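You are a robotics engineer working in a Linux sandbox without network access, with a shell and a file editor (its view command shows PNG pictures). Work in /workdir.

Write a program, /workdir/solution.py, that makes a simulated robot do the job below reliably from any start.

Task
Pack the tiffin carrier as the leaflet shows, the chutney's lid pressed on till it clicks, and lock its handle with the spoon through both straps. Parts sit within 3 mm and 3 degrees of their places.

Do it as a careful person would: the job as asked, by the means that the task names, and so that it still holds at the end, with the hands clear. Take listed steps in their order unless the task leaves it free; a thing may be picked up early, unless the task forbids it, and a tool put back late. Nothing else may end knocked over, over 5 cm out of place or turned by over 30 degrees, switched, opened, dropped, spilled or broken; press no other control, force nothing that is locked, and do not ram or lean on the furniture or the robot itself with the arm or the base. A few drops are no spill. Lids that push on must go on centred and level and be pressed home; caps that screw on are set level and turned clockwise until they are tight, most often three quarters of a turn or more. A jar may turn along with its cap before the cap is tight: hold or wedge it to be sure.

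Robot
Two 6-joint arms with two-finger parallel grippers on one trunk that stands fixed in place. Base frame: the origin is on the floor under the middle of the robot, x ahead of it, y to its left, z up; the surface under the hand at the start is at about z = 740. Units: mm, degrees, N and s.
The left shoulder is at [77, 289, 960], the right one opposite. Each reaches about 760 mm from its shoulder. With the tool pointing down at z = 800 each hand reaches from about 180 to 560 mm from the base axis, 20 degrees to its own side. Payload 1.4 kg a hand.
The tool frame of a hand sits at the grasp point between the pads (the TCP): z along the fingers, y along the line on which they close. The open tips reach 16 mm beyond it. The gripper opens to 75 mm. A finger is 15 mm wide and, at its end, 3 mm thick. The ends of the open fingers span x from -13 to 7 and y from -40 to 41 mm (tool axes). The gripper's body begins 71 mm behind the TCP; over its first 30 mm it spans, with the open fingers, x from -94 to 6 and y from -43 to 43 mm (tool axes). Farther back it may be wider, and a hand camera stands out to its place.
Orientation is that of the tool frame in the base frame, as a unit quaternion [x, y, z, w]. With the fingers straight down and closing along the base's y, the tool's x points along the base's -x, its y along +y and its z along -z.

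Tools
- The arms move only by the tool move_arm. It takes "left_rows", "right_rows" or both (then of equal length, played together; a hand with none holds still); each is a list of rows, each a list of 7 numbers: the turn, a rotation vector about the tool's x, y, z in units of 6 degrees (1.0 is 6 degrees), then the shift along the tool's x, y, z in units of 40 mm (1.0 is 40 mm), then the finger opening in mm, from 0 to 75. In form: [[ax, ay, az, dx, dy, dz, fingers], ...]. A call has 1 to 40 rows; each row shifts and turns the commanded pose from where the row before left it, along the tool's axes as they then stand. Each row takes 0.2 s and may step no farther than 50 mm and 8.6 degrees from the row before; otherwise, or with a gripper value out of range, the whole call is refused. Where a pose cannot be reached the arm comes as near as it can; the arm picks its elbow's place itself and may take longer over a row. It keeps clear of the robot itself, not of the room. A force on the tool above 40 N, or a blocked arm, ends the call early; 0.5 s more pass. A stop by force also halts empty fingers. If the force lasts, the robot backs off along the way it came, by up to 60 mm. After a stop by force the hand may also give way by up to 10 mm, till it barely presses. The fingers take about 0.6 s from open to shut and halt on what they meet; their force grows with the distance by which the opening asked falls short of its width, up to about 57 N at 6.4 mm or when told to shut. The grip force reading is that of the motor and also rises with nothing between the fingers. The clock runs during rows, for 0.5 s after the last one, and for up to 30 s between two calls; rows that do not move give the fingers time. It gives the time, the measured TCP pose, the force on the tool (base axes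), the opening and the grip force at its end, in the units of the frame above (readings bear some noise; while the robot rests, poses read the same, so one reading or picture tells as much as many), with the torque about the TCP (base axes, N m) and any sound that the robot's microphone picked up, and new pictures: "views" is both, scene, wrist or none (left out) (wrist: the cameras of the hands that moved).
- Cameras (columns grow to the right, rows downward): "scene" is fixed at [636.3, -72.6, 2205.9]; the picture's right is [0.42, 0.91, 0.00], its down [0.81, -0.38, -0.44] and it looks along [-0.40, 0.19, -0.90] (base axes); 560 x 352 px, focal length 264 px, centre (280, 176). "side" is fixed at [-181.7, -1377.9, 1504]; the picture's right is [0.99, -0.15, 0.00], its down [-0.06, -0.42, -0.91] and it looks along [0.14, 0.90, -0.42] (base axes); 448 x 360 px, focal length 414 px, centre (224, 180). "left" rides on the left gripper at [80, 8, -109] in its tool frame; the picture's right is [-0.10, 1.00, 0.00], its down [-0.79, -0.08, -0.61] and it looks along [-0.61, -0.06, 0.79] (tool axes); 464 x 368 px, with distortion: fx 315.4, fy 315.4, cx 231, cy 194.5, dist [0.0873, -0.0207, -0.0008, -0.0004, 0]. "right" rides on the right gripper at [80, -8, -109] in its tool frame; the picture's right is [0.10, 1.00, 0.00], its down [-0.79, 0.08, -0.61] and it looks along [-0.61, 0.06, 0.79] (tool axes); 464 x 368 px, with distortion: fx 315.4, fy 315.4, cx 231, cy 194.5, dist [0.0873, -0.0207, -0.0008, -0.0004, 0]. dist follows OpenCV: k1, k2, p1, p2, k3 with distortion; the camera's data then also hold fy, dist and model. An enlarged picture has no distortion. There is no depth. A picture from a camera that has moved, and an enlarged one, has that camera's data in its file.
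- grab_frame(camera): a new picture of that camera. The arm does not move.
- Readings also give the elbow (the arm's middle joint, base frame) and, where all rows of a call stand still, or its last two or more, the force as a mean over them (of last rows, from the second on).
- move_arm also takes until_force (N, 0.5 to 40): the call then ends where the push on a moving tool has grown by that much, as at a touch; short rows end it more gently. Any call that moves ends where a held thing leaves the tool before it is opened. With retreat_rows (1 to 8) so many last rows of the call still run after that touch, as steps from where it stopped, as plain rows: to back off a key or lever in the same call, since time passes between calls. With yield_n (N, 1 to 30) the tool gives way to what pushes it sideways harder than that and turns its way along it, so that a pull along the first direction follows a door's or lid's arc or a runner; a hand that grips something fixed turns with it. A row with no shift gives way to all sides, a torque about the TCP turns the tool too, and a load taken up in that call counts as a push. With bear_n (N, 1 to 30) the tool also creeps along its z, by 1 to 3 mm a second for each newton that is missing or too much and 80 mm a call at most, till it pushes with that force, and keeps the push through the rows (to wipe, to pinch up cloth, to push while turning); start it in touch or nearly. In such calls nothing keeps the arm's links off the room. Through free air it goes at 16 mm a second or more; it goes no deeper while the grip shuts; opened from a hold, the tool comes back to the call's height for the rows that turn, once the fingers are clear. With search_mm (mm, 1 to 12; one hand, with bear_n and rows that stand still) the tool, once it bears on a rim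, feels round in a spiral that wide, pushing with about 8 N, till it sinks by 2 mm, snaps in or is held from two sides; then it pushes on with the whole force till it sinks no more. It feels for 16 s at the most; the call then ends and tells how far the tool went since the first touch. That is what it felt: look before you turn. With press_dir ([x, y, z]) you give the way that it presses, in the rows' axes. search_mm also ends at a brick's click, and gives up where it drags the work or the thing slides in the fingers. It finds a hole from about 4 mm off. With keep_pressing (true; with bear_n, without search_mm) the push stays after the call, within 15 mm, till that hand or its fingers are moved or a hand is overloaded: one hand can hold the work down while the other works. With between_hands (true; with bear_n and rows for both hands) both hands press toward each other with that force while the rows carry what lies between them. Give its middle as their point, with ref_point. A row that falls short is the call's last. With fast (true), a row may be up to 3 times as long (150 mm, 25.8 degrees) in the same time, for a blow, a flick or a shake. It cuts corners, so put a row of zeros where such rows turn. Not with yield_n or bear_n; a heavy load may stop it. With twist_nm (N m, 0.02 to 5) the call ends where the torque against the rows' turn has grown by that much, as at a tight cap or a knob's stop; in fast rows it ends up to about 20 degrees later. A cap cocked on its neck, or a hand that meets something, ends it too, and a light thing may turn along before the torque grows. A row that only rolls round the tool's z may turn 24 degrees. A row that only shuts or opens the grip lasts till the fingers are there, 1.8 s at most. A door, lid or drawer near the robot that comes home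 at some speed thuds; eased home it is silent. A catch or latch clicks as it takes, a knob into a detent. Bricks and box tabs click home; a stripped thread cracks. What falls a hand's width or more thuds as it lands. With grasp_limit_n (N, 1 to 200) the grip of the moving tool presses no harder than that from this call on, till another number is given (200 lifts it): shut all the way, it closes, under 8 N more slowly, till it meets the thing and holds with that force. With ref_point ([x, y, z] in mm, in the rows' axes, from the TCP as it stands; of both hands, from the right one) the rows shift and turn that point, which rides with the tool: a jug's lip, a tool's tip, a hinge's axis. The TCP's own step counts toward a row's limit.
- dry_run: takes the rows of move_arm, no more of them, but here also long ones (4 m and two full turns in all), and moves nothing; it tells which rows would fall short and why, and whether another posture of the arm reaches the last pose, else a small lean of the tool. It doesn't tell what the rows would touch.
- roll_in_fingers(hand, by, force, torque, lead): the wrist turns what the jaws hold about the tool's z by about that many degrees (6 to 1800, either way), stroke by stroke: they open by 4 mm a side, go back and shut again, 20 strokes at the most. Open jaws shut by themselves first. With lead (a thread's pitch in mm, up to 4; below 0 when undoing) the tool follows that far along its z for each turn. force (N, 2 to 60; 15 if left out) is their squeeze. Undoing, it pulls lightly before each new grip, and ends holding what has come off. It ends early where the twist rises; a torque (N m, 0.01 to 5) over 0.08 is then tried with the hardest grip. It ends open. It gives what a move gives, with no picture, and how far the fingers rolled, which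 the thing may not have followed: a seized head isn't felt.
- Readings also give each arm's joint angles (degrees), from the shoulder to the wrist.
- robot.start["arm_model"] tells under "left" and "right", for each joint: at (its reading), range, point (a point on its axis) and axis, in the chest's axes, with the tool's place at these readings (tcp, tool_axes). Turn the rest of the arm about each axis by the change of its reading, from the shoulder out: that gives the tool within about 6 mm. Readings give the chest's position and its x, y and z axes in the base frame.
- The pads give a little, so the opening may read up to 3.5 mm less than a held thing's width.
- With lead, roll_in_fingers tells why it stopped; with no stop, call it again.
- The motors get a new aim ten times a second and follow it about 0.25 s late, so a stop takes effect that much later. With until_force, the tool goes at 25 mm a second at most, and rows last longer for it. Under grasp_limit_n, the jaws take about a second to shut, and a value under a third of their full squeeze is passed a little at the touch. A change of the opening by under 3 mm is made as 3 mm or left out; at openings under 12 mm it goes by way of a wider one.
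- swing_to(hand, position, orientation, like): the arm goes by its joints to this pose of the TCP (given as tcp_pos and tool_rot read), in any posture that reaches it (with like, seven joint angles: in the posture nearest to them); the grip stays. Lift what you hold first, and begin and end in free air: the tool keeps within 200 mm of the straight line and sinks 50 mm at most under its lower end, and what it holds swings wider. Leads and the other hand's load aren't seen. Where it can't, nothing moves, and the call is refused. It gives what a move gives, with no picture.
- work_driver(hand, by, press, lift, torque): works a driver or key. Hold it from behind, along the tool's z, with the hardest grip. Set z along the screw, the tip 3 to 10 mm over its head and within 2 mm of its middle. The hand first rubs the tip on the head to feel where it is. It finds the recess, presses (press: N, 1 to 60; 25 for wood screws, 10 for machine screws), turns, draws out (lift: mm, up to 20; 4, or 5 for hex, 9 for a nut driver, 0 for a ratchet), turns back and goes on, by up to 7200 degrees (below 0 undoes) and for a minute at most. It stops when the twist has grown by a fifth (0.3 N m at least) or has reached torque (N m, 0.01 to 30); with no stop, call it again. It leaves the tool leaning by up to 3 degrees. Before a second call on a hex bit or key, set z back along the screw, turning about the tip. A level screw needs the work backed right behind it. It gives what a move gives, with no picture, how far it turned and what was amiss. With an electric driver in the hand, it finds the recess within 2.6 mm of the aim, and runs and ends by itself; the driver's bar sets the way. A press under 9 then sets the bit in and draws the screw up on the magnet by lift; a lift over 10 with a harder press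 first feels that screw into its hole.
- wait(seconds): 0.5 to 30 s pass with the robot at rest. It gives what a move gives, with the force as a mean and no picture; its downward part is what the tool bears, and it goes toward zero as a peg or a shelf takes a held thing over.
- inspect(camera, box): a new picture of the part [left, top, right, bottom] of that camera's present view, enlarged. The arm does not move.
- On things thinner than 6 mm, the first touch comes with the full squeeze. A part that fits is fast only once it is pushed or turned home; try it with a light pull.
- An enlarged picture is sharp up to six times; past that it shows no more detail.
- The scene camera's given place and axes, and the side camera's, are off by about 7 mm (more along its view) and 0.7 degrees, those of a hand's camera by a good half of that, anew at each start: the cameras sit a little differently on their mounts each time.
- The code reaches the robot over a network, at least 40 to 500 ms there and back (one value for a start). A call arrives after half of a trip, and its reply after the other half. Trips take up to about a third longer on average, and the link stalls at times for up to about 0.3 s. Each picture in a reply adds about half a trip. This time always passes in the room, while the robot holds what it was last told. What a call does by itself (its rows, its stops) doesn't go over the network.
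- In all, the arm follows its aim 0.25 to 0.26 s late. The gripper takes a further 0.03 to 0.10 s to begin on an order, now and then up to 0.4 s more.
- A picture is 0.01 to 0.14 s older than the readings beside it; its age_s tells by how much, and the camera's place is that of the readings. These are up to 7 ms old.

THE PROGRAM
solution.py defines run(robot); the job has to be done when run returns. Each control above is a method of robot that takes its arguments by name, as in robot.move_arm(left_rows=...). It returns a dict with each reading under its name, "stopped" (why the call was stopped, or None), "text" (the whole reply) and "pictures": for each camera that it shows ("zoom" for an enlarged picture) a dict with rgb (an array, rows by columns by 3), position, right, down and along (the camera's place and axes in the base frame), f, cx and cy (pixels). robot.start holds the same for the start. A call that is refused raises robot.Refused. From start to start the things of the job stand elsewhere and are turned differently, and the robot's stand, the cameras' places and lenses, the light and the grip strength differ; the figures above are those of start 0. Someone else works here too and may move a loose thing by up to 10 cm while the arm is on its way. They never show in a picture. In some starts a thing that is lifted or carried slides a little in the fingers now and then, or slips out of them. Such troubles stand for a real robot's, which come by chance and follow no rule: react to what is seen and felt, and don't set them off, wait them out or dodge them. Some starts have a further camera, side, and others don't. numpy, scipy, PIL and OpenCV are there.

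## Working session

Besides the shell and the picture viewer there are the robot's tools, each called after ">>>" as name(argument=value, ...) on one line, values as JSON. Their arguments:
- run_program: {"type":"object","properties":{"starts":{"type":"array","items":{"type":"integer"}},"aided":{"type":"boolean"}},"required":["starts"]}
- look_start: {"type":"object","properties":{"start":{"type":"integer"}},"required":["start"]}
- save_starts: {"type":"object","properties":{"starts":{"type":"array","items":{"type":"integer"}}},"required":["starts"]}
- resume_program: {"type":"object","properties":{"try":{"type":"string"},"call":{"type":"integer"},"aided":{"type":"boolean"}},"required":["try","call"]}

Start 0 reads:
time: 0.0
left_tcp_pos: [320.7, 96.1, 974.1]
left_tool_rot: [0.002, 1.0, 0.002, 0.004]
left_force: [0.1, -0.3, -0.5]
left_wrist_torque: [-0.02, 0.0, -0.01]
left_gripper_width: 75.1
left_finger_force: 0.2
left_joint angles: [34.0, 20.8, 0.0, 81.1, 77.9, 90.4, 33.8]
left_elbow: [154.0, 236.0, 1206.9]
right_tcp_pos: [299.2, -148.3, 973.7]
right_tool_rot: [-0.004, 1.0, -0.003, 0.003]
right_force: [-0.1, -0.8, -0.5]
right_wrist_torque: [0.02, -0.03, 0.02]
right_gripper_width: 75.1
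right_finger_force: 0.0
right_joint angles: [28.4, 10.6, 0.0, 94.4, 74.9, 90.4, 28.0]
right_elbow: [119.8, -267.1, 1220.0]
chest position: [-0.2, -0.1, 959.9]
chest axes: [[1.0, 0.0004, 0.0], [-0.0004, 1.0, 0.0], [0.0, 0.0, 1.0]]
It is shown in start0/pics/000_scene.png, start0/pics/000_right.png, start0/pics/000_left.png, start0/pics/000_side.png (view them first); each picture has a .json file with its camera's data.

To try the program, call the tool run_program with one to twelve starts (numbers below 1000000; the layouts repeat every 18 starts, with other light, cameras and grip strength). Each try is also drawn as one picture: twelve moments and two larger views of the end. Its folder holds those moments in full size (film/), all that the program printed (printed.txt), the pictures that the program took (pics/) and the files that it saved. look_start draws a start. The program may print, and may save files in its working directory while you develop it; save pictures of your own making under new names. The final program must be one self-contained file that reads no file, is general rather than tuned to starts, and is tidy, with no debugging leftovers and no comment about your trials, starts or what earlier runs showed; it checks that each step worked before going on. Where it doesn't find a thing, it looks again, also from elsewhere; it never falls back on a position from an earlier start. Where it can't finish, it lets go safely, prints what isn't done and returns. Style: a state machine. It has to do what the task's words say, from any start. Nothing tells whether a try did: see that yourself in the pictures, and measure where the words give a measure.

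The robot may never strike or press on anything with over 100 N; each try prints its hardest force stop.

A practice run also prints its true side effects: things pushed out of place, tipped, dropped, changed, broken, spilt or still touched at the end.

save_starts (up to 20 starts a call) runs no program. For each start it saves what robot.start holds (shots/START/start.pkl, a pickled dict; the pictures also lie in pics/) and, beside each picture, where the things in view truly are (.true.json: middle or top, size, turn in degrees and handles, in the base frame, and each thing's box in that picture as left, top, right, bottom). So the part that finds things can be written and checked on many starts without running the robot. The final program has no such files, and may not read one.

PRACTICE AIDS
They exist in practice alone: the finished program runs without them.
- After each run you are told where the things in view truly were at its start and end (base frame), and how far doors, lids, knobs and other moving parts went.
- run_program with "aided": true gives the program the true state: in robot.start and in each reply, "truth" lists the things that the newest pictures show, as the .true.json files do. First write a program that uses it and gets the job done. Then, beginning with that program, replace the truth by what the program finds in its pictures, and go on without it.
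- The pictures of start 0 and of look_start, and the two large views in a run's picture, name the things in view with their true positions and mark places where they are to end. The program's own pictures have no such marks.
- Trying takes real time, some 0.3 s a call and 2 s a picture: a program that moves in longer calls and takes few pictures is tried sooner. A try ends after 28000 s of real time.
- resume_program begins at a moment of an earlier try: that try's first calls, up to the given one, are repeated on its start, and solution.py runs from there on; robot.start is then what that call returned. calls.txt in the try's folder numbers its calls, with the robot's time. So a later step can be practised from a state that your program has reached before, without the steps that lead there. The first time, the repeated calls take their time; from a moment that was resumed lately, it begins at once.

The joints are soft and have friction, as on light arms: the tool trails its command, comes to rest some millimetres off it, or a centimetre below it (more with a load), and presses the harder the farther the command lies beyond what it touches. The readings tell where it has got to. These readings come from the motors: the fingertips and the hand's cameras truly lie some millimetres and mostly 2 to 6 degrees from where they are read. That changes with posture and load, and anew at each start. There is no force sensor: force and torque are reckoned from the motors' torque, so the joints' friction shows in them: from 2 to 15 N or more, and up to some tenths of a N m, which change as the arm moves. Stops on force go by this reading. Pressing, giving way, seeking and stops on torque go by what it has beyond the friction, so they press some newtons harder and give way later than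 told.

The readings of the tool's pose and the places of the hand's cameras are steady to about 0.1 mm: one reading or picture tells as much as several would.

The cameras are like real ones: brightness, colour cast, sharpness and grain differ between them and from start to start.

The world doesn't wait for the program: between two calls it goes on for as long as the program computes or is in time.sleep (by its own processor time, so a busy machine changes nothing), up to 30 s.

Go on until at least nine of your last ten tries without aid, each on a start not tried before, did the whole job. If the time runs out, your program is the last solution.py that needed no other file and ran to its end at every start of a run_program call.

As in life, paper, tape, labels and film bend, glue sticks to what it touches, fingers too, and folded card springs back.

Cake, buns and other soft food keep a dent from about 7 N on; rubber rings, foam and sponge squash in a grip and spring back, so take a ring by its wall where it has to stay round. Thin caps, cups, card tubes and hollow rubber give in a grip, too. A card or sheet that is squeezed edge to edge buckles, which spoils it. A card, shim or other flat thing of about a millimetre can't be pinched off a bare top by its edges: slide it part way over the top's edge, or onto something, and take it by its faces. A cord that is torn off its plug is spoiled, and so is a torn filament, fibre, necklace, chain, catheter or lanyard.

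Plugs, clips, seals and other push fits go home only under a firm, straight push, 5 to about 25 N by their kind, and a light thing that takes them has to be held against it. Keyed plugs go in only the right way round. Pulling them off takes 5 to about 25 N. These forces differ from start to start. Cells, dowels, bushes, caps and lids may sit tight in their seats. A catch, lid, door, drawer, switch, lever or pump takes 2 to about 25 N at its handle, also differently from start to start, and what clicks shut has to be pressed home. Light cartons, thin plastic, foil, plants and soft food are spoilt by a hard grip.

```bash
cd /workdir && ls -laR . | head -50 && for f in start0/pics/*.json; do echo $f; cat $f; echo; done; nproc; python3 -c "import cv2, scipy, numpy; print(cv2.__version__, scipy.__version__, numpy.__version__)"; python3 --version
```

```text
.:
total 16
drwxr-xr-x  4 agent agent 4096 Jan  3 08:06 .
drwxr-xr-x 22 root  root  4096 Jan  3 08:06 ..
drwxr-xr-x  2 agent agent 4096 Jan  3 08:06 pics
drwxr-xr-x  3 agent agent 4096 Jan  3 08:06 start0

./pics:
total 8
drwxr-xr-x 2 agent agent 4096 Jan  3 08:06 .
drwxr-xr-x 4 agent agent 4096 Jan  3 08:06 ..

./start0:
total 12
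drwxr-xr-x 3 agent agent 4096 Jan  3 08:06 .
drwxr-xr-x 4 agent agent 4096 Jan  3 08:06 ..
drwxr-xr-x 2 agent agent 4096 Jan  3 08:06 pics

./start0/pics:
total 1136
drwxr-xr-x 2 agent agent   4096 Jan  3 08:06 .
drwxr-xr-x 3 agent agent   4096 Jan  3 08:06 ..
-rw-r--r-- 1 agent agent    276 Jan  1  1970 000_left.json
-rw-r--r-- 1 agent agent 245487 Jan  1  1970 000_left.png
-rw-r--r-- 1 agent agent    278 Jan  1  1970 000_right.json
-rw-r--r-- 1 agent agent 267031 Jan  1  1970 000_right.png
-rw-r--r-- 1 agent agent    195 Jan  1  1970 000_scene.json
-rw-r--r-- 1 agent agent 335777 Jan  1  1970 000_scene.png
-rw-r--r-- 1 agent agent    198 Jan  1  1970 000_side.json
-rw-r--r-- 1 agent agent 284237 Jan  1  1970 000_side.png
start0/pics/000_left.json
{"position": [239.1, 103.5, 1083.2], "right": [0.1015, 0.9949, 0.006], "down": [0.7836, -0.0837, 0.6156], "along": [0.6129, -0.0578, -0.7881], "f": 315.4, "cx": 231.0, "cy": 194.5, "fy": 315.4, "dist": [0.0873, -0.0207, -0.0008, -0.0004, 0], "model": "radial", "age_s": 0.032}
start0/pics/000_right.json
{"position": [218.3, -155.9, 1083.6], "right": [-0.1031, 0.9947, -0.0041], "down": [0.7837, 0.0837, 0.6155], "along": [0.6126, 0.0601, -0.7881], "f": 315.4, "cx": 231.0, "cy": 194.5, "fy": 315.4, "dist": [0.0873, -0.0207, -0.0008, -0.0004, 0], "model": "radial", "age_s": 0.048}
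start0/pics/000_scene.json
{"position": [636.3, -72.6, 2205.9], "right": [0.4207, 0.9072, 0.0], "down": [0.8141, -0.3775, -0.4412], "along": [-0.4003, 0.1856, -0.8974], "f": 264.4, "cx": 280.0, "cy": 176.0, "age_s": 0.096}
start0/pics/000_side.json
{"position": [-181.7, -1377.9, 1504.0], "right": [0.9885, -0.1511, 0.0], "down": [-0.0639, -0.418, -0.9062], "along": [0.1369, 0.8958, -0.4229], "f": 413.5, "cx": 224.0, "cy": 180.0, "age_s": 0.054}
2
4.12.0 1.16.1 2.3.5
Python 3.13.15
```

View /workdir/start0/pics/000_scene.png

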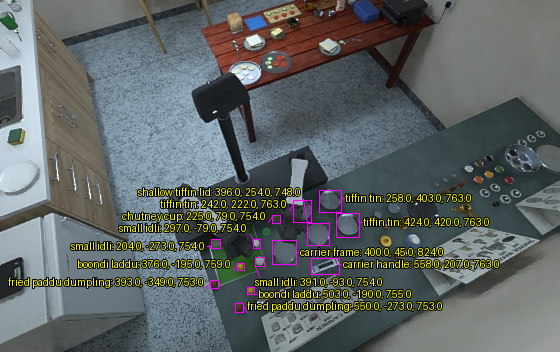

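View /workdir/start0/pics/000_right.png

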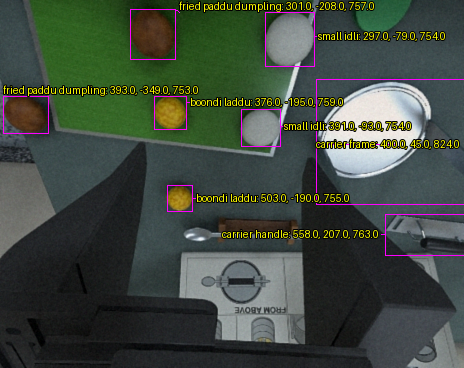

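View /workdir/start0/pics/000_left.png

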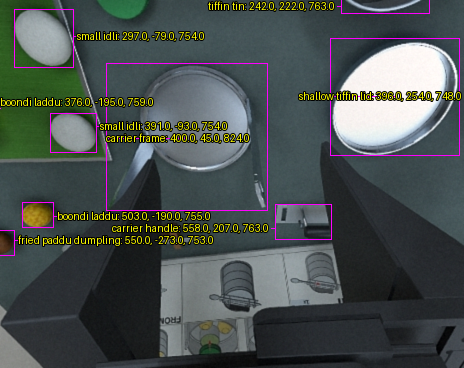

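View /workdir/start0/pics/000_side.png

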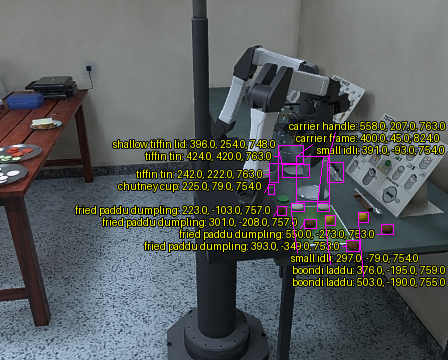

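>>> save_starts(starts=[0,1,2,3,4,5,6,7,8,9,10,11,12,13,14,15,16,17])

```text
shots/0: start.pkl, pics/000_scene.true.json, pics/000_right.true.json, pics/000_left.true.json, pics/000_side.true.json
shots/1: start.pkl, pics/000_scene.true.json, pics/000_right.true.json, pics/000_left.true.json, pics/000_side.true.json
shots/2: start.pkl, pics/000_scene.true.json, pics/000_right.true.json, pics/000_left.true.json, pics/000_side.true.json
shots/3: start.pkl, pics/000_scene.true.json, pics/000_right.true.json, pics/000_left.true.json, pics/000_side.true.json
shots/4: start.pkl, pics/000_scene.true.json, pics/000_right.true.json, pics/000_left.true.json, pics/000_side.true.json
shots/5: start.pkl, pics/000_scene.true.json, pics/000_right.true.json, pics/000_left.true.json, pics/000_side.true.json
shots/6: start.pkl, pics/000_scene.true.json, pics/000_right.true.json, pics/000_left.true.json, pics/000_side.true.json
shots/7: start.pkl, pics/000_scene.true.json, pics/000_right.true.json, pics/000_left.true.json, pics/000_side.true.json
shots/8: start.pkl, pics/000_scene.true.json, pics/000_right.true.json, pics/000_left.true.json, pics/000_side.true.json
shots/9: start.pkl, pics/000_scene.true.json, pics/000_right.true.json, pics/000_left.true.json, pics/000_side.true.json
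shots/10: start.pkl, pics/000_scene.true.json, pics/000_right.true.json, pics/000_left.true.json, pics/000_side.true.json
shots/11: start.pkl, pics/000_scene.true.json, pics/000_right.true.json, pics/000_left.true.json, pics/000_side.true.json
shots/12: start.pkl, pics/000_scene.true.json, pics/000_right.true.json, pics/000_left.true.json, pics/000_side.true.json
shots/13: start.pkl, pics/000_scene.true.json, pics/000_right.true.json, pics/000_left.true.json, pics/000_side.true.json
shots/14: start.pkl, pics/000_scene.true.json, pics/000_right.true.json, pics/000_left.true.json, pics/000_side.true.json
shots/15: start.pkl, pics/000_scene.true.json, pics/000_right.true.json, pics/000_left.true.json, pics/000_side.true.json
shots/16: start.pkl, pics/000_scene.true.json, pics/000_right.true.json, pics/000_left.true.json, pics/000_side.true.json
shots/17: start.pkl, pics/000_scene.true.json, pics/000_right.true.json, pics/000_left.true.json, pics/000_side.true.json
```

```bash
cd /workdir && ls -R shots/0 && for c in scene left right side; do echo == $c; cat shots/0/pics/000_$c.true.json; echo; done; python3 -c "
import pickle
s=pickle.load(open('shots/0/start.pkl','rb'))
for k,v in s.items():
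    if k=='pictures':
        for c,p in v.items(): print(c,{a:(b if a!='rgb' else b.shape) for a,b in p.items()})
    else: print(k,':',v)
"
```

```text
shots/0:
pics
start.pkl

shots/0/pics:
000_left.json
000_left.png
000_left.true.json
000_right.json
000_right.png
000_right.true.json
000_scene.json
000_scene.png
000_scene.true.json
000_side.json
000_side.png
000_side.true.json
== scene
{"time_s": 0.0, "things": [{"name": "carrier frame", "centre": [400.0, 45.0, 824.0], "size": [130.0, 130.0, 168.0], "yaw": -77.0, "tilt": 0, "foot_top_z": [740.0, 908.0], "box": [272, 240, 296, 264]}, {"name": "tiffin tin", "centre": [242.0, 222.0, 763.0], "size": [120.0, 120.0, 47.0], "yaw": 77.0, "tilt": 0, "foot_top_z": [740.0, 787.0], "box": [293, 200, 311, 222]}, {"name": "tiffin tin", "centre": [258.0, 403.0, 763.0], "size": [120.0, 120.0, 47.0], "yaw": 105.0, "tilt": 0, "foot_top_z": [740.0, 787.0], "box": [319, 190, 341, 212]}, {"name": "tiffin tin", "centre": [424.0, 420.0, 763.0], "size": [120.0, 120.0, 47.0], "yaw": 96.0, "tilt": 0, "foot_top_z": [740.0, 787.0], "box": [336, 213, 359, 237]}, {"name": "shallow tiffin lid", "centre": [396.0, 254.0, 748.0], "size": [120.0, 120.0, 17.0], "yaw": 90.0, "tilt": 0, "foot_top_z": [740.0, 757.0], "box": [307, 223, 329, 245]}, {"name": "fried paddu dumpling", "centre": [223.0, -103.0, 757.0], "size": [40.0, 38.0, 26.0], "yaw": -90.0, "tilt": 0, "foot_top_z": [744.0, 770.0]}, {"name": "fried paddu dumpling", "centre": [301.0, -208.0, 757.0], "size": [40.0, 38.0, 26.0], "yaw": -8.0, "tilt": 0, "foot_top_z": [744.0, 770.0]}, {"name": "fried paddu dumpling", "centre": [393.0, -349.0, 753.0], "size": [40.0, 38.0, 26.0], "yaw": -135.0, "tilt": 0, "foot_top_z": [740.0, 766.0], "box": [210, 280, 218, 288]}, {"name": "fried paddu dumpling", "centre":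 [550.0, -273.0, 753.0], "size": [40.0, 38.0, 26.0], "yaw": 15.0, "tilt": 0, "foot_top_z": [740.0, 766.0], "box": [235, 303, 243, 312]}, {"name": "small idli", "centre": [297.0, -79.0, 754.0], "size": [46.0, 44.0, 20.0], "yaw": 14.0, "tilt": 0, "foot_top_z": [744.0, 764.0], "box": [253, 239, 260, 248]}, {"name": "small idli", "centre": [204.0, -273.0, 754.0], "size": [46.0, 44.0, 20.0], "yaw": 3.0, "tilt": 0, "foot_top_z": [744.0, 764.0], "box": [211, 239, 220, 248]}, {"name": "small idli", "centre": [391.0, -93.0, 754.0], "size": [46.0, 44.0, 20.0], "yaw": -115.0, "tilt": 0, "foot_top_z": [744.0, 764.0], "box": [255, 257, 264, 266]}, {"name": "boondi laddu", "centre": [376.0, -195.0, 759.0], "size": [34.0, 32.0, 30.0], "yaw": 169.0, "tilt": 0, "foot_top_z": [744.0, 774.0], "box": [237, 263, 244, 270]}, {"name": "boondi laddu", "centre": [503.0, -190.0, 755.0], "size": [34.0, 32.0, 30.0], "yaw": 53.0, "tilt": 0, "foot_top_z": [740.0, 770.0], "box": [247, 287, 254, 294]}, {"name": "chutney cup", "centre": [225.0, 79.0, 754.0], "size": [44.0, 44.0, 28.0], "yaw": 62.0, "tilt": 0, "foot_top_z": [740.0, 768.0], "box": [272, 215, 280, 223]}, {"name": "carrier handle", "centre": [558.0, 207.0, 763.0], "size": [149.0, 34.0, 47.0], "yaw": 84.0, "tilt": 0, "foot_top_z": [740.0, 787.0], "box": [311, 258, 339, 274]}]}
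== left
{"time_s": 0.0, "things": [{"name": "carrier frame", "centre": [400.0, 45.0, 824.0], "size": [130.0, 130.0, 168.0], "yaw": -77.0, "tilt": 0, "foot_top_z": [740.0, 908.0], "box": [106, 63, 267, 210]}, {"name": "tiffin tin", "centre": [242.0, 222.0, 763.0], "size": [120.0, 120.0, 47.0], "yaw": 77.0, "tilt": 0, "foot_top_z": [740.0, 787.0], "box": [341, -5, 429, 13]}, {"name": "tiffin tin", "centre": [258.0, 403.0, 763.0], "size": [120.0, 120.0, 47.0], "yaw": 105.0, "tilt": 0, "foot_top_z": [740.0, 787.0]}, {"name": "tiffin tin", "centre": [424.0, 420.0, 763.0], "size": [120.0, 120.0, 47.0], "yaw": 96.0, "tilt": 0, "foot_top_z": [740.0, 787.0]}, {"name": "shallow tiffin lid", "centre": [396.0, 254.0, 748.0], "size": [120.0, 120.0, 17.0], "yaw": 90.0, "tilt": 0, "foot_top_z": [740.0, 757.0], "box": [330, 38, 459, 155]}, {"name": "fried paddu dumpling", "centre": [223.0, -103.0, 757.0], "size": [40.0, 38.0, 26.0], "yaw": -90.0, "tilt": 0, "foot_top_z": [744.0, 770.0]}, {"name": "fried paddu dumpling", "centre": [301.0, -208.0, 757.0], "size": [40.0, 38.0, 26.0], "yaw": -8.0, "tilt": 0, "foot_top_z": [744.0, 770.0]}, {"name": "fried paddu dumpling", "centre": [393.0, -349.0, 753.0], "size": [40.0, 38.0, 26.0], "yaw": -135.0, "tilt": 0, "foot_top_z": [740.0, 766.0]}, {"name": "fried paddu dumpling", "centre": [550.0, -273.0, 753.0], "size": [40.0, 38.0, 26.0], "yaw": 15.0, "tilt": 0, "foot_top_z": [740.0, 766.0], "box": [-14, 230, 14, 255]}, {"name": "small idli", "centre": [297.0, -79.0, 754.0], "size": [46.0, 44.0, 20.0], "yaw": 14.0, "tilt": 0, "foot_top_z": [744.0, 764.0], "box": [14, 9, 73, 67]}, {"name": "small idli", "centre": [204.0, -273.0, 754.0], "size": [46.0, 44.0, 20.0], "yaw": 3.0, "tilt": 0, "foot_top_z": [744.0, 764.0]}, {"name": "small idli", "centre":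 [391.0, -93.0, 754.0], "size": [46.0, 44.0, 20.0], "yaw": -115.0, "tilt": 0, "foot_top_z": [744.0, 764.0], "box": [50, 113, 96, 152]}, {"name": "boondi laddu", "centre": [376.0, -195.0, 759.0], "size": [34.0, 32.0, 30.0], "yaw": 169.0, "tilt": 0, "foot_top_z": [744.0, 774.0], "box": [-15, 121, -8, 143]}, {"name": "boondi laddu", "centre": [503.0, -190.0, 755.0], "size": [34.0, 32.0, 30.0], "yaw": 53.0, "tilt": 0, "foot_top_z": [740.0, 770.0], "box": [22, 202, 53, 227]}, {"name": "chutney cup", "centre": [225.0, 79.0, 754.0], "size": [44.0, 44.0, 28.0], "yaw": 62.0, "tilt": 0, "foot_top_z": [740.0, 768.0]}, {"name": "carrier handle", "centre": [558.0, 207.0, 763.0], "size": [149.0, 34.0, 47.0], "yaw": 84.0, "tilt": 0, "foot_top_z": [740.0, 787.0], "box": [275, 204, 331, 239]}]}
== right
{"time_s": 0.0, "things": [{"name": "carrier frame", "centre": [400.0, 45.0, 824.0], "size": [130.0, 130.0, 168.0], "yaw": -77.0, "tilt": 0, "foot_top_z": [740.0, 908.0], "box": [316, 79, 477, 204]}, {"name": "tiffin tin", "centre": [242.0, 222.0, 763.0], "size": [120.0, 120.0, 47.0], "yaw": 77.0, "tilt": 0, "foot_top_z": [740.0, 787.0]}, {"name": "tiffin tin", "centre": [258.0, 403.0, 763.0], "size": [120.0, 120.0, 47.0], "yaw": 105.0, "tilt": 0, "foot_top_z": [740.0, 787.0]}, {"name": "tiffin tin", "centre": [424.0, 420.0, 763.0], "size": [120.0, 120.0, 47.0], "yaw": 96.0, "tilt": 0, "foot_top_z": [740.0, 787.0]}, {"name": "shallow tiffin lid", "centre": [396.0, 254.0, 748.0], "size": [120.0, 120.0, 17.0], "yaw": 90.0, "tilt": 0, "foot_top_z": [740.0, 757.0]}, {"name": "fried paddu dumpling", "centre": [223.0, -103.0, 757.0], "size": [40.0, 38.0, 26.0], "yaw": -90.0, "tilt": 0, "foot_top_z": [744.0, 770.0]}, {"name": "fried paddu dumpling", "centre": [301.0, -208.0, 757.0], "size": [40.0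, 38.0, 26.0], "yaw": -8.0, "tilt": 0, "foot_top_z": [744.0, 770.0], "box": [130, 9, 175, 59]}, {"name": "fried paddu dumpling", "centre": [393.0, -349.0, 753.0], "size": [40.0, 38.0, 26.0], "yaw": -135.0, "tilt": 0, "foot_top_z": [740.0, 766.0], "box": [3, 96, 48, 133]}, {"name": "fried paddu dumpling", "centre": [550.0, -273.0, 753.0], "size": [40.0, 38.0, 26.0], "yaw": 15.0, "tilt": 0, "foot_top_z": [740.0, 766.0]}, {"name": "small idli", "centre": [297.0, -79.0, 754.0], "size": [46.0, 44.0, 20.0], "yaw": 14.0, "tilt": 0, "foot_top_z": [744.0, 764.0], "box": [265, 12, 314, 66]}, {"name": "small idli", "centre": [204.0, -273.0, 754.0], "size": [46.0, 44.0, 20.0], "yaw": 3.0, "tilt": 0, "foot_top_z": [744.0, 764.0]}, {"name": "small idli", "centre": [391.0, -93.0, 754.0], "size": [46.0, 44.0, 20.0], "yaw": -115.0, "tilt": 0, "foot_top_z": [744.0, 764.0], "box": [241, 109, 280, 146]}, {"name": "boondi laddu", "centre": [376.0, -195.0, 759.0], "size": [34.0, 32.0, 30.0], "yaw": 169.0, "tilt": 0, "foot_top_z": [744.0, 774.0], "box": [154, 96, 186, 129]}, {"name": "boondi laddu", "centre": [503.0, -190.0, 755.0], "size": [34.0, 32.0, 30.0], "yaw": 53.0, "tilt": 0, "foot_top_z": [740.0, 770.0], "box": [167, 185, 192, 211]}, {"name": "chutney cup", "centre": [225.0, 79.0, 754.0], "size": [44.0, 44.0, 28.0], "yaw": 62.0, "tilt": 0, "foot_top_z": [740.0, 768.0]}, {"name": "carrier handle", "centre": [558.0, 207.0, 763.0], "size": [149.0, 34.0, 47.0], "yaw": 84.0, "tilt": 0, "foot_top_z": [740.0, 787.0], "box": [385, 214, 476, 255]}]}
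== side
{"time_s": 0.0, "things": [{"name": "carrier frame", "centre": [400.0, 45.0, 824.0], "size": [130.0, 130.0, 168.0], "yaw": -77.0, "tilt": 0, "foot_top_z": [740.0, 908.0], "box": [296, 156, 329, 201]}, {"name": "tiffin tin", "centre": [242.0, 222.0, 763.0], "size": [120.0, 120.0, 47.0], "yaw": 77.0, "tilt": 0, "foot_top_z": [740.0, 787.0], "box": [269, 163, 278, 182]}, {"name": "tiffin tin", "centre": [258.0, 403.0, 763.0], "size": [120.0, 120.0, 47.0], "yaw": 105.0, "tilt": 0, "foot_top_z": [740.0, 787.0]}, {"name": "tiffin tin", "centre": [424.0, 420.0, 763.0], "size": [120.0, 120.0, 47.0], "yaw": 96.0, "tilt": 0, "foot_top_z": [740.0, 787.0], "box": [278, 145, 303, 163]}, {"name": "shallow tiffin lid", "centre": [396.0, 254.0, 748.0], "size": [120.0, 120.0, 17.0], "yaw": 90.0, "tilt": 0, "foot_top_z": [740.0, 757.0], "box": [282, 164, 309, 177]}, {"name": "fried paddu dumpling", "centre": [223.0, -103.0, 757.0], "size": [40.0, 38.0, 26.0], "yaw": -90.0, "tilt": 0, "foot_top_z": [744.0, 770.0], "box": [277, 206, 286, 215]}, {"name": "fried paddu dumpling", "centre": [301.0, -208.0, 757.0], "size": [40.0, 38.0, 26.0], "yaw": -8.0, "tilt": 0, "foot_top_z": [744.0, 770.0], "box": [304, 219, 316, 228]}, {"name": "fried paddu dumpling", "centre": [393.0, -349.0, 753.0], "size": [40.0, 38.0, 26.0], "yaw": -135.0, "tilt": 0, "foot_top_z": [740.0, 766.0], "box": [346, 240, 359, 251]}, {"name": "fried paddu dumpling", "centre": [550.0, -273.0, 753.0], "size": [40.0, 38.0, 26.0], "yaw": 15.0, "tilt": 0, "foot_top_z": [740.0, 766.0], "box": [381, 224, 393, 234]}, {"name": "small idli", "centre": [297.0, -79.0, 754.0], "size": [46.0, 44.0, 20.0], "yaw": 14.0, "tilt": 0, "foot_top_z": [744.0, 764.0], "box": [291, 203, 304, 211]}, {"name": "small idli", "centre": [204.0, -273.0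, 754.0], "size": [46.0, 44.0, 20.0], "yaw": 3.0, "tilt": 0, "foot_top_z": [744.0, 764.0]}, {"name": "small idli", "centre": [391.0, -93.0, 754.0], "size": [46.0, 44.0, 20.0], "yaw": -115.0, "tilt": 0, "foot_top_z": [744.0, 764.0], "box": [317, 203, 329, 211]}, {"name": "boondi laddu", "centre": [376.0, -195.0, 759.0], "size": [34.0, 32.0, 30.0], "yaw": 169.0, "tilt": 0, "foot_top_z": [744.0, 774.0], "box": [325, 215, 335, 225]}, {"name": "boondi laddu", "centre": [503.0, -190.0, 755.0], "size": [34.0, 32.0, 30.0], "yaw": 53.0, "tilt": 0, "foot_top_z": [740.0, 770.0], "box": [358, 212, 368, 222]}, {"name": "chutney cup", "centre": [225.0, 79.0, 754.0], "size": [44.0, 44.0, 28.0], "yaw": 62.0, "tilt": 0, "foot_top_z": [740.0, 768.0], "box": [268, 184, 274, 194]}, {"name": "carrier handle", "centre": [558.0, 207.0, 763.0], "size": [149.0, 34.0, 47.0], "yaw": 84.0, "tilt": 0, "foot_top_z": [740.0, 787.0], "box": [327, 162, 343, 182]}]}
stopped : None
text : time: 0.0
left_tcp_pos: [320.7, 96.1, 974.1]
left_tool_rot: [0.002, 1.0, 0.002, 0.004]
left_force: [0.1, -0.3, -0.5]
left_wrist_torque: [-0.02, 0.0, -0.01]
left_gripper_width: 75.1
left_finger_force: 0.2
left_joint angles: [34.0, 20.8, 0.0, 81.1, 77.9, 90.4, 33.8]
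left_elbow: [154.0, 236.0, 1206.9]
right_tcp_pos: [299.2, -148.3, 973.7]
right_tool_rot: [-0.004, 1.0, -0.003, 0.003]
right_force: [-0.1, -0.8, -0.5]
right_wrist_torque: [0.02, -0.03, 0.02]
right_gripper_width: 75.1
right_finger_force: 0.0
right_joint angles: [28.4, 10.6, 0.0, 94.4, 74.9, 90.4, 28.0]
right_elbow: [119.8, -267.1, 1220.0]
chest position: [-0.2, -0.1, 959.9]
chest axes: [[1.0, 0.0004, 0.0], [-0.0004, 1.0, 0.0], [0.0, 0.0, 1.0]]
time : 0.0
left_tcp_pos : [320.7, 96.1, 974.1]
left_tool_rot : [0.002, 1.0, 0.002, 0.004]
left_force : [0.1, -0.3, -0.5]
left_wrist_torque : [-0.02, 0.0, -0.01]
left_gripper_width : 75.1
left_finger_force : 0.2
left_joint angles : [34.0, 20.8, 0.0, 81.1, 77.9, 90.4, 33.8]
left_elbow : [154.0, 236.0, 1206.9]
right_tcp_pos : [299.2, -148.3, 973.7]
right_tool_rot : [-0.004, 1.0, -0.003, 0.003]
right_force : [-0.1, -0.8, -0.5]
right_wrist_torque : [0.02, -0.03, 0.02]
right_gripper_width : 75.1
right_finger_force : 0.0
right_joint angles : [28.4, 10.6, 0.0, 94.4, 74.9, 90.4, 28.0]
right_elbow : [119.8, -267.1, 1220.0]
chest position : [-0.2, -0.1, 959.9]
chest axes : [[1.0, 0.0004, 0.0], [-0.0004, 1.0, 0.0], [0.0, 0.0, 1.0]]
scene {'position': array([ 636.3,  -72.6, 2205.9]), 'right': array([0.4207, 0.9072, 0.    ]), 'down': array([ 0.8141, -0.3775, -0.4412]), 'along': array([-0.4003,  0.1856, -0.8974]), 'f': 264.4, 'cx': 280.0, 'cy': 176.0, 'age_s': 0.096, 'rgb': (352, 560, 3)}
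right {'position': array([ 218.3, -155.9, 1083.6]), 'right': array([-0.1031,  0.9947, -0.0041]), 'down': array([0.7837, 0.0837, 0.6155]), 'along': array([ 0.6126,  0.0601, -0.7881]), 'f': 315.4, 'cx': 231.0, 'cy': 194.5, 'fy': 315.4, 'dist': array([ 0.0873, -0.0207, -0.0008, -0.0004,  0.    ]), 'model': 'radial', 'age_s': 0.048, 'rgb': (368, 464, 3)}
left {'position': array([ 239.1,  103.5, 1083.2]), 'right': array([0.1015, 0.9949, 0.006 ]), 'down': array([ 0.7836, -0.0837,  0.6156]), 'along': array([ 0.6129, -0.0578, -0.7881]), 'f': 315.4, 'cx': 231.0, 'cy': 194.5, 'fy': 315.4, 'dist': array([ 0.0873, -0.0207, -0.0008, -0.0004,  0.    ]), 'model': 'radial', 'age_s': 0.032, 'rgb': (368, 464, 3)}
side {'position': array([ -181.7, -1377.9,  1504. ]), 'right': array([ 0.9885, -0.1511,  0.    ]), 'down': array([-0.0639, -0.418 , -0.9062]), 'along': array([ 0.1369,  0.8958, -0.4229]), 'f': 413.5, 'cx': 224.0, 'cy': 180.0, 'age_s': 0.054, 'rgb': (360, 448, 3)}
arm_model : {'left': {'at': [34.02, 20.84, 0.0, 81.12, 77.88, 90.41, 33.84], 'range': [[-148.0, 173.0], [-88.0, 118.0], [0.0, 0.0], [2.0, 175.0], [-88.0, 88.0], [2.0, 178.0], [-118.0, 118.0]], 'point': [[60.0, 300.0, -40.9], [76.6, 288.8, 0.0], [76.6, 288.8, 0.0], [154.4, 236.2, 246.7], [363.4, 95.2, 254.7], [396.3, 73.0, 180.8], [363.8, 95.2, 145.4]], 'axis': [[0.0, 0.0, -1.0], [0.5595, 0.8288, 0.0], [0.0, 0.0, 0.0], [0.5595, 0.8288, 0.0], [0.5595, 0.8288, 0.0], [0.8288, -0.5595, 0.0028], [-0.0063, -0.0043, 1.0]], 'slides': [False, False, False, False, False, False, False], 'tcp': [320.6, 95.9, 14.1], 'tool_axes': [[-1.0, 0.0032, -0.0063], [0.0032, 1.0, 0.0043], [0.0063, 0.0043, -1.0]]}, 'right': {'at': [28.4, 10.59, 0.0, 94.38, 74.86, 90.4, 28.02], 'range': [[-148.0, 173.0], [-88.0, 118.0], [0.0, 0.0], [2.0, 175.0], [-88.0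, 88.0], [2.0, 178.0], [-118.0, 118.0]], 'point': [[60.0, -300.0, -40.9], [77.6, -290.5, 0.0], [77.6, -290.5, 0.0], [120.2, -267.4, 259.5], [342.1, -147.4, 254.2], [377.0, -128.6, 180.3], [342.5, -147.5, 144.9]], 'axis': [[0.0, 0.0, 1.0], [-0.4757, 0.8796, 0.0], [0.0, 0.0, 0.0], [-0.4757, 0.8796, 0.0], [-0.4757, 0.8796, 0.0], [-0.8796, -0.4757, -0.003], [0.006, -0.0048, -1.0]], 'slides': [False, False, False, False, False, False, False], 'tcp': [299.3, -148.4, 13.6], 'tool_axes': [[-1.0, -0.0067, -0.0059], [-0.0066, 1.0, -0.0048], [0.006, -0.0048, -1.0]]}}
```

```bash
cd /workdir && mkdir -p dev && cat > dev/lay.py <<'E'
import json,glob,pickle
for s in range(18):
    t=json.load(open(f'shots/{s}/pics/000_scene.true.json'))
    st=pickle.load(open(f'shots/{s}/start.pkl','rb'))
    print('== start',s, st['left_tcp_pos'], st['right_tcp_pos'], st['chest position'], st['chest axes'][0], list(st['pictures']), st['pictures']['scene']['position'], st['pictures']['scene']['f'], st['pictures']['scene']['rgb'].shape, st['pictures']['left']['f'], st['pictures']['left']['rgb'].shape)
    for x in t['things']:
        print('   ',x['name'],x['centre'],x['size'],x['yaw'],x['tilt'],x['foot_top_z'], {k:v for k,v in x.items() if k not in('name','centre','size','yaw','tilt','foot_top_z','box')})
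E
python3 dev/lay.py | head -130
```

```text
== start 0 [320.7, 96.1, 974.1] [299.2, -148.3, 973.7] [-0.2, -0.1, 959.9] [1.0, 0.0004, 0.0] ['scene', 'right', 'left', 'side'] [ 636.3  -72.6 2205.9] 264.4 (352, 560, 3) 315.4 (368, 464, 3)
    carrier frame [400.0, 45.0, 824.0] [130.0, 130.0, 168.0] -77.0 0 [740.0, 908.0] {}
    tiffin tin [242.0, 222.0, 763.0] [120.0, 120.0, 47.0] 77.0 0 [740.0, 787.0] {}
    tiffin tin [258.0, 403.0, 763.0] [120.0, 120.0, 47.0] 105.0 0 [740.0, 787.0] {}
    tiffin tin [424.0, 420.0, 763.0] [120.0, 120.0, 47.0] 96.0 0 [740.0, 787.0] {}
    shallow tiffin lid [396.0, 254.0, 748.0] [120.0, 120.0, 17.0] 90.0 0 [740.0, 757.0] {}
    fried paddu dumpling [223.0, -103.0, 757.0] [40.0, 38.0, 26.0] -90.0 0 [744.0, 770.0] {}
    fried paddu dumpling [301.0, -208.0, 757.0] [40.0, 38.0, 26.0] -8.0 0 [744.0, 770.0] {}
    fried paddu dumpling [393.0, -349.0, 753.0] [40.0, 38.0, 26.0] -135.0 0 [740.0, 766.0] {}
    fried paddu dumpling [550.0, -273.0, 753.0] [40.0, 38.0, 26.0] 15.0 0 [740.0, 766.0] {}
    small idli [297.0, -79.0, 754.0] [46.0, 44.0, 20.0] 14.0 0 [744.0, 764.0] {}
    small idli [204.0, -273.0, 754.0] [46.0, 44.0, 20.0] 3.0 0 [744.0, 764.0] {}
    small idli [391.0, -93.0, 754.0] [46.0, 44.0, 20.0] -115.0 0 [744.0, 764.0] {}
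    boondi laddu [376.0, -195.0, 759.0] [34.0, 32.0, 30.0] 169.0 0 [744.0, 774.0] {}
    boondi laddu [503.0, -190.0, 755.0] [34.0, 32.0, 30.0] 53.0 0 [740.0, 770.0] {}
    chutney cup [225.0, 79.0, 754.0] [44.0, 44.0, 28.0] 62.0 0 [740.0, 768.0] {}
    carrier handle [558.0, 207.0, 763.0] [149.0, 34.0, 47.0] 84.0 0 [740.0, 787.0] {}
== start 1 [311.7, 123.2, 973.6] [298.2, -148.5, 974.3] [0.0, -0.0, 960.1] [1.0, 0.0004, 0.0] ['scene', 'right', 'left', 'side'] [-551.8 -595.3 2005.7] 351.4 (352, 560, 3) 315.4 (368, 464, 3)
    carrier frame [403.0, 57.0, 824.0] [130.0, 130.0, 168.0] -94.0 0 [740.0, 908.0] {}
    tiffin tin [276.0, 221.0, 763.0] [120.0, 120.0, 47.0] 93.0 0 [740.0, 787.0] {}
    tiffin tin [285.0, 391.0, 763.0] [120.0, 120.0, 47.0] 83.0 0 [740.0, 787.0] {}
    tiffin tin [464.0, 420.0, 763.0] [120.0, 120.0, 47.0] -94.0 0 [740.0, 787.0] {}
    shallow tiffin lid [511.0, 246.0, 748.0] [120.0, 120.0, 17.0] 90.0 0 [740.0, 757.0] {}
    fried paddu dumpling [330.0, -106.0, 757.0] [40.0, 38.0, 26.0] -128.0 0 [744.0, 770.0] {}
    fried paddu dumpling [401.0, -85.0, 757.0] [40.0, 38.0, 26.0] -98.0 0 [744.0, 770.0] {}
    fried paddu dumpling [279.0, -180.0, 757.0] [40.0, 38.0, 26.0] 64.0 0 [744.0, 770.0] {}
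    fried paddu dumpling [436.0, -346.0, 753.0] [40.0, 38.0, 26.0] 21.0 0 [740.0, 766.0] {}
    small idli [624.0, -321.0, 750.0] [46.0, 44.0, 20.0] 172.0 0 [740.0, 760.0] {}
    small idli [359.0, -193.0, 754.0] [46.0, 44.0, 20.0] 93.0 0 [744.0, 764.0] {}
    small idli [565.0, 130.0, 750.0] [46.0, 44.0, 20.0] -108.0 0 [740.0, 760.0] {}
    boondi laddu [429.0, -176.0, 759.0] [34.0, 32.0, 30.0] 173.0 0 [744.0, 774.0] {}
    boondi laddu [304.0, -257.0, 759.0] [34.0, 32.0, 30.0] -161.0 0 [744.0, 774.0] {}
    chutney cup [236.0, 73.0, 754.0] [44.0, 44.0, 28.0] 94.0 0 [740.0, 768.0] {}
    carrier handle [644.0, 377.0, 763.0] [149.0, 34.0, 47.0] -108.0 0 [740.0, 787.0] {}
== start 2 [271.1, 40.5, 975.2] [320.3, -229.0, 973.7] [0.0, 0.1, 960.0] [1.0, 0.0, 0.0] ['scene', 'right', 'left', 'side'] [ 574.3 1746.7 2146.2] 418.3 (352, 560, 3) 315.4 (368, 464, 3)
    carrier frame [418.0, -36.0, 824.0] [130.0, 130.0, 168.0] -81.0 0 [740.0, 908.0] {}
    tiffin tin [267.0, 91.0, 763.0] [120.0, 120.0, 47.0] 89.0 0 [740.0, 787.0] {}
    tiffin tin [321.0, 259.0, 763.0] [120.0, 120.0, 47.0] 89.0 0 [740.0, 787.0] {}
    tiffin tin [479.0, 343.0, 763.0] [120.0, 120.0, 47.0] 102.0 0 [740.0, 787.0] {}
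    shallow tiffin lid [467.0, 123.0, 748.0] [120.0, 120.0, 17.0] 90.0 0 [740.0, 757.0] {}
    fried paddu dumpling [272.0, -202.0, 757.0] [40.0, 38.0, 26.0] -85.0 0 [744.0, 770.0] {}
    fried paddu dumpling [334.0, -188.0, 757.0] [40.0, 38.0, 26.0] 9.0 0 [744.0, 770.0] {}
    fried paddu dumpling [318.0, -378.0, 757.0] [40.0, 38.0, 26.0] -56.0 0 [744.0, 770.0] {}
    fried paddu dumpling [554.0, -146.0, 753.0] [40.0, 38.0, 26.0] 88.0 0 [740.0, 766.0] {}
    small idli [648.0, -335.0, 750.0] [46.0, 44.0, 20.0] -122.0 0 [740.0, 760.0] {}
    small idli [340.0, -290.0, 754.0] [46.0, 44.0, 20.0] -105.0 0 [744.0, 764.0] {}
    small idli [467.0, -180.0, 754.0] [46.0, 44.0, 20.0] 172.0 0 [744.0, 764.0] {}
    boondi laddu [432.0, -282.0, 759.0] [34.0, 32.0, 30.0] 174.0 0 [744.0, 774.0] {}
    boondi laddu [421.0, -410.0, 759.0] [34.0, 32.0, 30.0] 68.0 0 [744.0, 774.0] {}
    chutney cup [299.0, -95.0, 754.0] [44.0, 44.0, 28.0] 76.0 0 [740.0, 768.0] {}
    carrier handle [575.0, 168.0, 763.0] [149.0, 34.0, 47.0] -93.0 0 [740.0, 787.0] {}
== start 3 [307.1, 385.4, 972.3] [299.3, -251.1, 973.4] [-0.1, -0.2, 959.9] [1.0, 0.0004, 0.0] ['scene', 'right', 'left', 'side'] [ 705.  -565.  1958.4] 264.3 (352, 560, 3) 315.4 (368, 464, 3)
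    carrier frame [479.0, -60.0, 824.0] [130.0, 130.0, 168.0] -101.0 0 [740.0, 908.0] {}
    tiffin tin [347.0, 101.0, 763.0] [120.0, 120.0, 47.0] 86.0 0 [740.0, 787.0] {}
    tiffin tin [327.0, 260.0, 763.0] [120.0, 120.0, 47.0] 80.0 0 [740.0, 787.0] {}
    tiffin tin [497.0, 312.0, 763.0] [120.0, 120.0, 47.0] 102.0 0 [740.0, 787.0] {}
    shallow tiffin lid [502.0, 133.0, 748.0] [120.0, 120.0, 17.0] 83.0 0 [740.0, 757.0] {}
    fried paddu dumpling [377.0, -216.0, 757.0] [40.0, 38.0, 26.0] -18.0 0 [744.0, 770.0] {}
    fried paddu dumpling [376.0, -307.0, 757.0] [40.0, 38.0, 26.0] -94.0 0 [744.0, 770.0] {}
    fried paddu dumpling [314.0, -379.0, 757.0] [40.0, 38.0, 26.0] -13.0 0 [744.0, 770.0] {}
    fried paddu dumpling [394.0, -446.0, 753.0] [40.0, 38.0, 26.0] 131.0 3 [739.0, 767.0] {}
    small idli [361.0, -111.0, 750.0] [46.0, 44.0, 20.0] 1.0 0 [740.0, 760.0] {}
    small idli [394.0, -382.0, 754.0] [46.0, 44.0, 20.0] 98.0 0 [744.0, 764.0] {}
    small idli [515.0, -195.0, 754.0] [46.0, 44.0, 20.0] 161.0 0 [744.0, 764.0] {}
    boondi laddu [593.0, -413.0, 755.0] [34.0, 32.0, 30.0] -156.0 0 [740.0, 770.0] {}
    boondi laddu [516.0, -404.0, 759.0] [34.0, 32.0, 30.0] 54.0 0 [744.0, 774.0] {}
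    chutney cup [321.0, -33.0, 754.0] [44.0, 44.0, 28.0] -24.0 0 [740.0, 768.0] {}
    carrier handle [662.0, 201.0, 763.0] [149.0, 34.0, 47.0] -86.0 0 [740.0, 787.0] {}
== start 4 [264.3, 456.5, 970.4] [298.0, -151.0, 974.1] [-0.1, -0.1, 960.0] [1.0, 0.0004, 0.0] ['scene', 'right', 'left', 'side'] [ 799.4 -623.7 1674.7] 312.3 (352, 560, 3) 315.4 (368, 464, 3)
    carrier frame [466.0, 66.0, 824.0] [130.0, 130.0, 168.0] -92.0 0 [740.0, 908.0] {}
    tiffin tin [351.0, 227.0, 763.0] [120.0, 120.0, 47.0] 95.0 0 [740.0, 787.0] {}
    tiffin tin [341.0, 396.0, 763.0] [120.0, 120.0, 47.0] 100.0 0 [740.0, 787.0] {}
    tiffin tin [508.0, 407.0, 763.0] [120.0, 120.0, 47.0] 79.0 0 [740.0, 787.0] {}
    shallow tiffin lid [521.0, 228.0, 748.0] [120.0, 120.0, 17.0] 96.0 0 [740.0, 757.0] {}
    fried paddu dumpling [340.0, -53.0, 755.0] [40.0, 38.0, 26.0] -58.0 17 [735.0, 775.0] {}
    fried paddu dumpling [508.0, -262.0, 757.0] [40.0, 38.0, 26.0] 59.0 0 [744.0, 770.0] {}
    fried paddu dumpling [328.0, -300.0, 757.0] [40.0, 38.0, 26.0] -14.0 0 [744.0, 770.0] {}
    fried paddu dumpling [412.0, -64.0, 757.0] [40.0, 38.0, 26.0] 44.0 0 [744.0, 770.0] {}
    small idli [423.0, -252.0, 754.0] [46.0, 44.0, 20.0] 85.0 0 [744.0, 764.0] {}
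    small idli [401.0, -320.0, 754.0] [46.0, 44.0, 20.0] -83.0 0 [744.0, 764.0] {}
    small idli [487.0, -110.0, 754.0] [46.0, 44.0, 20.0] 138.0 0 [744.0, 764.0] {}
    boondi laddu [489.0, -190.0, 759.0] [34.0, 32.0, 30.0] 175.0 0 [744.0, 774.0] {}
    boondi laddu [598.0, -298.0, 755.0] [34.0, 32.0, 30.0] 101.0 0 [740.0, 770.0] {}
    chutney cup [637.0, 7.0, 754.0] [44.0, 44.0, 28.0] 81.0 0 [740.0, 768.0] {}
    carrier handle [646.0, 257.0, 763.0] [149.0, 34.0, 47.0] 83.0 0 [740.0, 787.0] {}
== start 5 [287.6, 424.5, 972.2] [229.2, -490.9, 1017.1] [0.1, -0.0, 960.1] [1.0, 0.0, 0.0] ['scene', 'right', 'left', 'side'] [ 618.9 -809.7 1778.7] 323.2 (352, 560, 3) 315.4 (368, 464, 3)
    carrier frame [441.0, -73.0, 824.0] [130.0, 130.0, 168.0] -77.0 0 [740.0, 908.0] {}
    tiffin tin [278.0, 93.0, 763.0] [120.0, 120.0, 47.0] 92.0 0 [740.0, 787.0] {}
    tiffin tin [300.0, 290.0, 763.0] [120.0, 120.0, 47.0] 92.0 0 [740.0, 787.0] {}
    tiffin tin [633.0, 309.0, 763.0] [120.0, 120.0, 47.0] -92.0 0 [740.0, 787.0] {}
    shallow tiffin lid [454.0, 159.0, 748.0] [120.0, 120.0, 17.0] 82.0 0 [740.0, 757.0] {}
    fried paddu dumpling [305.0, -185.0, 757.0] [40.0, 38.0, 26.0] 57.0 0 [744.0, 770.0] {}
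    fried paddu dumpling [303.0, -422.0, 757.0] [40.0, 38.0, 26.0] 45.0 0 [744.0, 770.0] {}
    fried paddu dumpling [373.0, -446.0, 753.0] [40.0, 38.0, 26.0] 80.0 1 [740.0, 766.0] {}
    fried paddu dumpling [579.0, -5.0, 753.0] [40.0, 38.0, 26.0] 32.0 0 [740.0, 766.0] {}
    small idli [373.0, -300.0, 754.0] [46.0, 44.0, 20.0] 63.0 0 [744.0, 764.0] {}
    small idli [508.0, -357.0, 753.0] [46.0, 44.0, 20.0] -83.0 18 [736.0, 770.0] {}
    small idli [374.0, -224.0, 754.0] [46.0, 44.0, 20.0] 160.0 0 [744.0, 764.0] {}
    boondi laddu [668.0, -337.0, 755.0] [34.0, 32.0, 30.0] -45.0 0 [740.0, 770.0] {}
    boondi laddu [569.0, -402.0, 755.0] [34.0, 32.0, 30.0] 21.0 0 [740.0, 770.0] {}
    chutney cup [293.0, -17.0, 754.0] [44.0, 44.0, 28.0] 103.0 0 [740.0, 768.0] {}
    carrier handle [577.0, 136.0, 763.0] [149.0, 34.0, 47.0] -107.0 0 [740.0, 787.0] {}
== start 6 [265.7, 68.7, 1002.4] [291.6, -161.5, 1008.3] [-0.1, -0.1, 960.0] [1.0, 0.0, 0.0] ['scene', 'right', 'left', 'side'] [  340.4 -1009.7  1220.8] 483.6 (352, 560, 3) 315.4 (368, 464, 3)
    carrier frame [457.0, 52.0, 824.0] [130.0, 130.0, 168.0] 109.0 0 [740.0, 908.0] {}
    tiffin tin [252.0, 209.0, 763.0] [120.0, 120.0, 47.0] 102.0 0 [740.0, 787.0] {}
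    tiffin tin [303.0, 388.0, 763.0] [120.0, 120.0, 47.0] 78.0 0 [740.0, 787.0] {}
    tiffin tin [466.0, 432.0, 763.0] [120.0, 120.0, 47.0] 100.0 0 [740.0, 787.0] {}
    shallow tiffin lid [406.0, 214.0, 748.0] [120.0, 120.0, 17.0] 89.0 0 [740.0, 757.0] {}
    fried paddu dumpling [221.0, -131.0, 757.0] [40.0, 38.0, 26.0] -81.0 0 [744.0, 770.0] {}
    fried paddu dumpling [251.0, -347.0, 755.0] [40.0, 38.0, 26.0] 117.0 20 [734.0, 776.0] {}
    fried paddu dumpling [372.0, -116.0, 757.0] [40.0, 38.0, 26.0] 73.0 0 [744.0, 770.0] {}
    fried paddu dumpling [289.0, -93.0, 757.0] [40.0, 38.0, 26.0] -44.0 0 [744.0, 770.0] {}
    small idli [307.0, -204.0, 754.0] [46.0, 44.0, 20.0] 67.0 0 [744.0, 764.0] {}
    small idli [313.0, -284.0, 754.0] [46.0, 44.0, 20.0] 104.0 0 [744.0, 764.0] {}
    small idli [557.0, -282.0, 750.0] [46.0, 44.0, 20.0] 3.0 0 [740.0, 760.0] {}
    boondi laddu [387.0, -198.0, 759.0] [34.0, 32.0, 30.0] 178.0 0 [744.0, 774.0] {}
    boondi laddu [232.0, -265.0, 759.0] [34.0, 32.0, 30.0] 147.0 0 [744.0, 774.0] {}
    chutney cup [217.0, 88.0, 754.0] [44.0, 44.0, 28.0] 63.0 0 [740.0, 768.0] {}
    carrier handle [521.0, 232.0, 763.0] [149.0, 34.0, 47.0] -80.0 0 [740.0, 787.0] {}
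== start 7 [350.5, 272.6, 974.8] [313.7, -109.7, 975.3] [0.1, -0.2, 960.1] [1.0, 0.0, 0.0] ['scene', 'right', 'left', 'side'] [-260.5 1884.  1828.5] 354.4 (352, 560, 3) 315.4 (368, 464, 3)
    carrier frame [485.0, 157.0, 824.0] [130.0, 130.0, 168.0] -169.0 0 [740.0, 908.0] {}
    tiffin tin [235.0, 307.0, 763.0] [120.0, 120.0, 47.0] 105.0 0 [740.0, 787.0] {}
    tiffin tin [262.0, 477.0, 763.0] [120.0, 120.0, 47.0] -1.0 0 [740.0, 787.0] {}
    tiffin tin [436.0, 560.0, 763.0] [120.0, 120.0, 47.0] 2.0 0 [740.0, 787.0] {}
    shallow tiffin lid [401.0, 344.0, 748.0] [120.0, 120.0, 17.0] 88.0 0 [740.0, 757.0] {}
    fried paddu dumpling [230.0, 0.0, 757.0] [40.0, 38.0, 26.0] -88.0 0 [744.0, 770.0] {}
    fried paddu dumpling [313.0, 43.0, 757.0] [40.0, 38.0, 26.0] -19.0 0 [744.0, 770.0] {}
    fried paddu dumpling [235.0, -97.0, 757.0] [40.0, 38.0, 26.0] 109.0 0 [744.0, 770.0] {}
    fried paddu dumpling [329.0, -88.0, 757.0] [40.0, 38.0, 26.0] -63.0 0 [744.0, 770.0] {}
    small idli [405.0, -163.0, 754.0] [46.0, 44.0, 20.0] 141.0 0 [744.0, 764.0] {}Traceback (most recent call last):
  File "/workdir/dev/lay.py", line 7, in <module>
    print('   ',x['name'],x['centre'],x['size'],x['yaw'],x['tilt'],x['foot_top_z'], {k:v for k,v in x.items() if k not in('name','centre','size','yaw','tilt','foot_top_z','box')})
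    ~~~~~^^^^^^^^^^^^^^^^^^^^^^^^^^^^^^^^^^^^^^^^^^^^^^^^^^^^^^^^^^^^^^^^^^^^^^^^^^^^^^^^^^^^^^^^^^^^^^^^^^^^^^^^^^^^^^^^^^^^^^^^^^^^^^^^^^^^^^^^^^^^^^^^^^^^^^^^^^^^^^^^^^^^^^^^^^
BrokenPipeError: [Errno 32] Broken pipe
```

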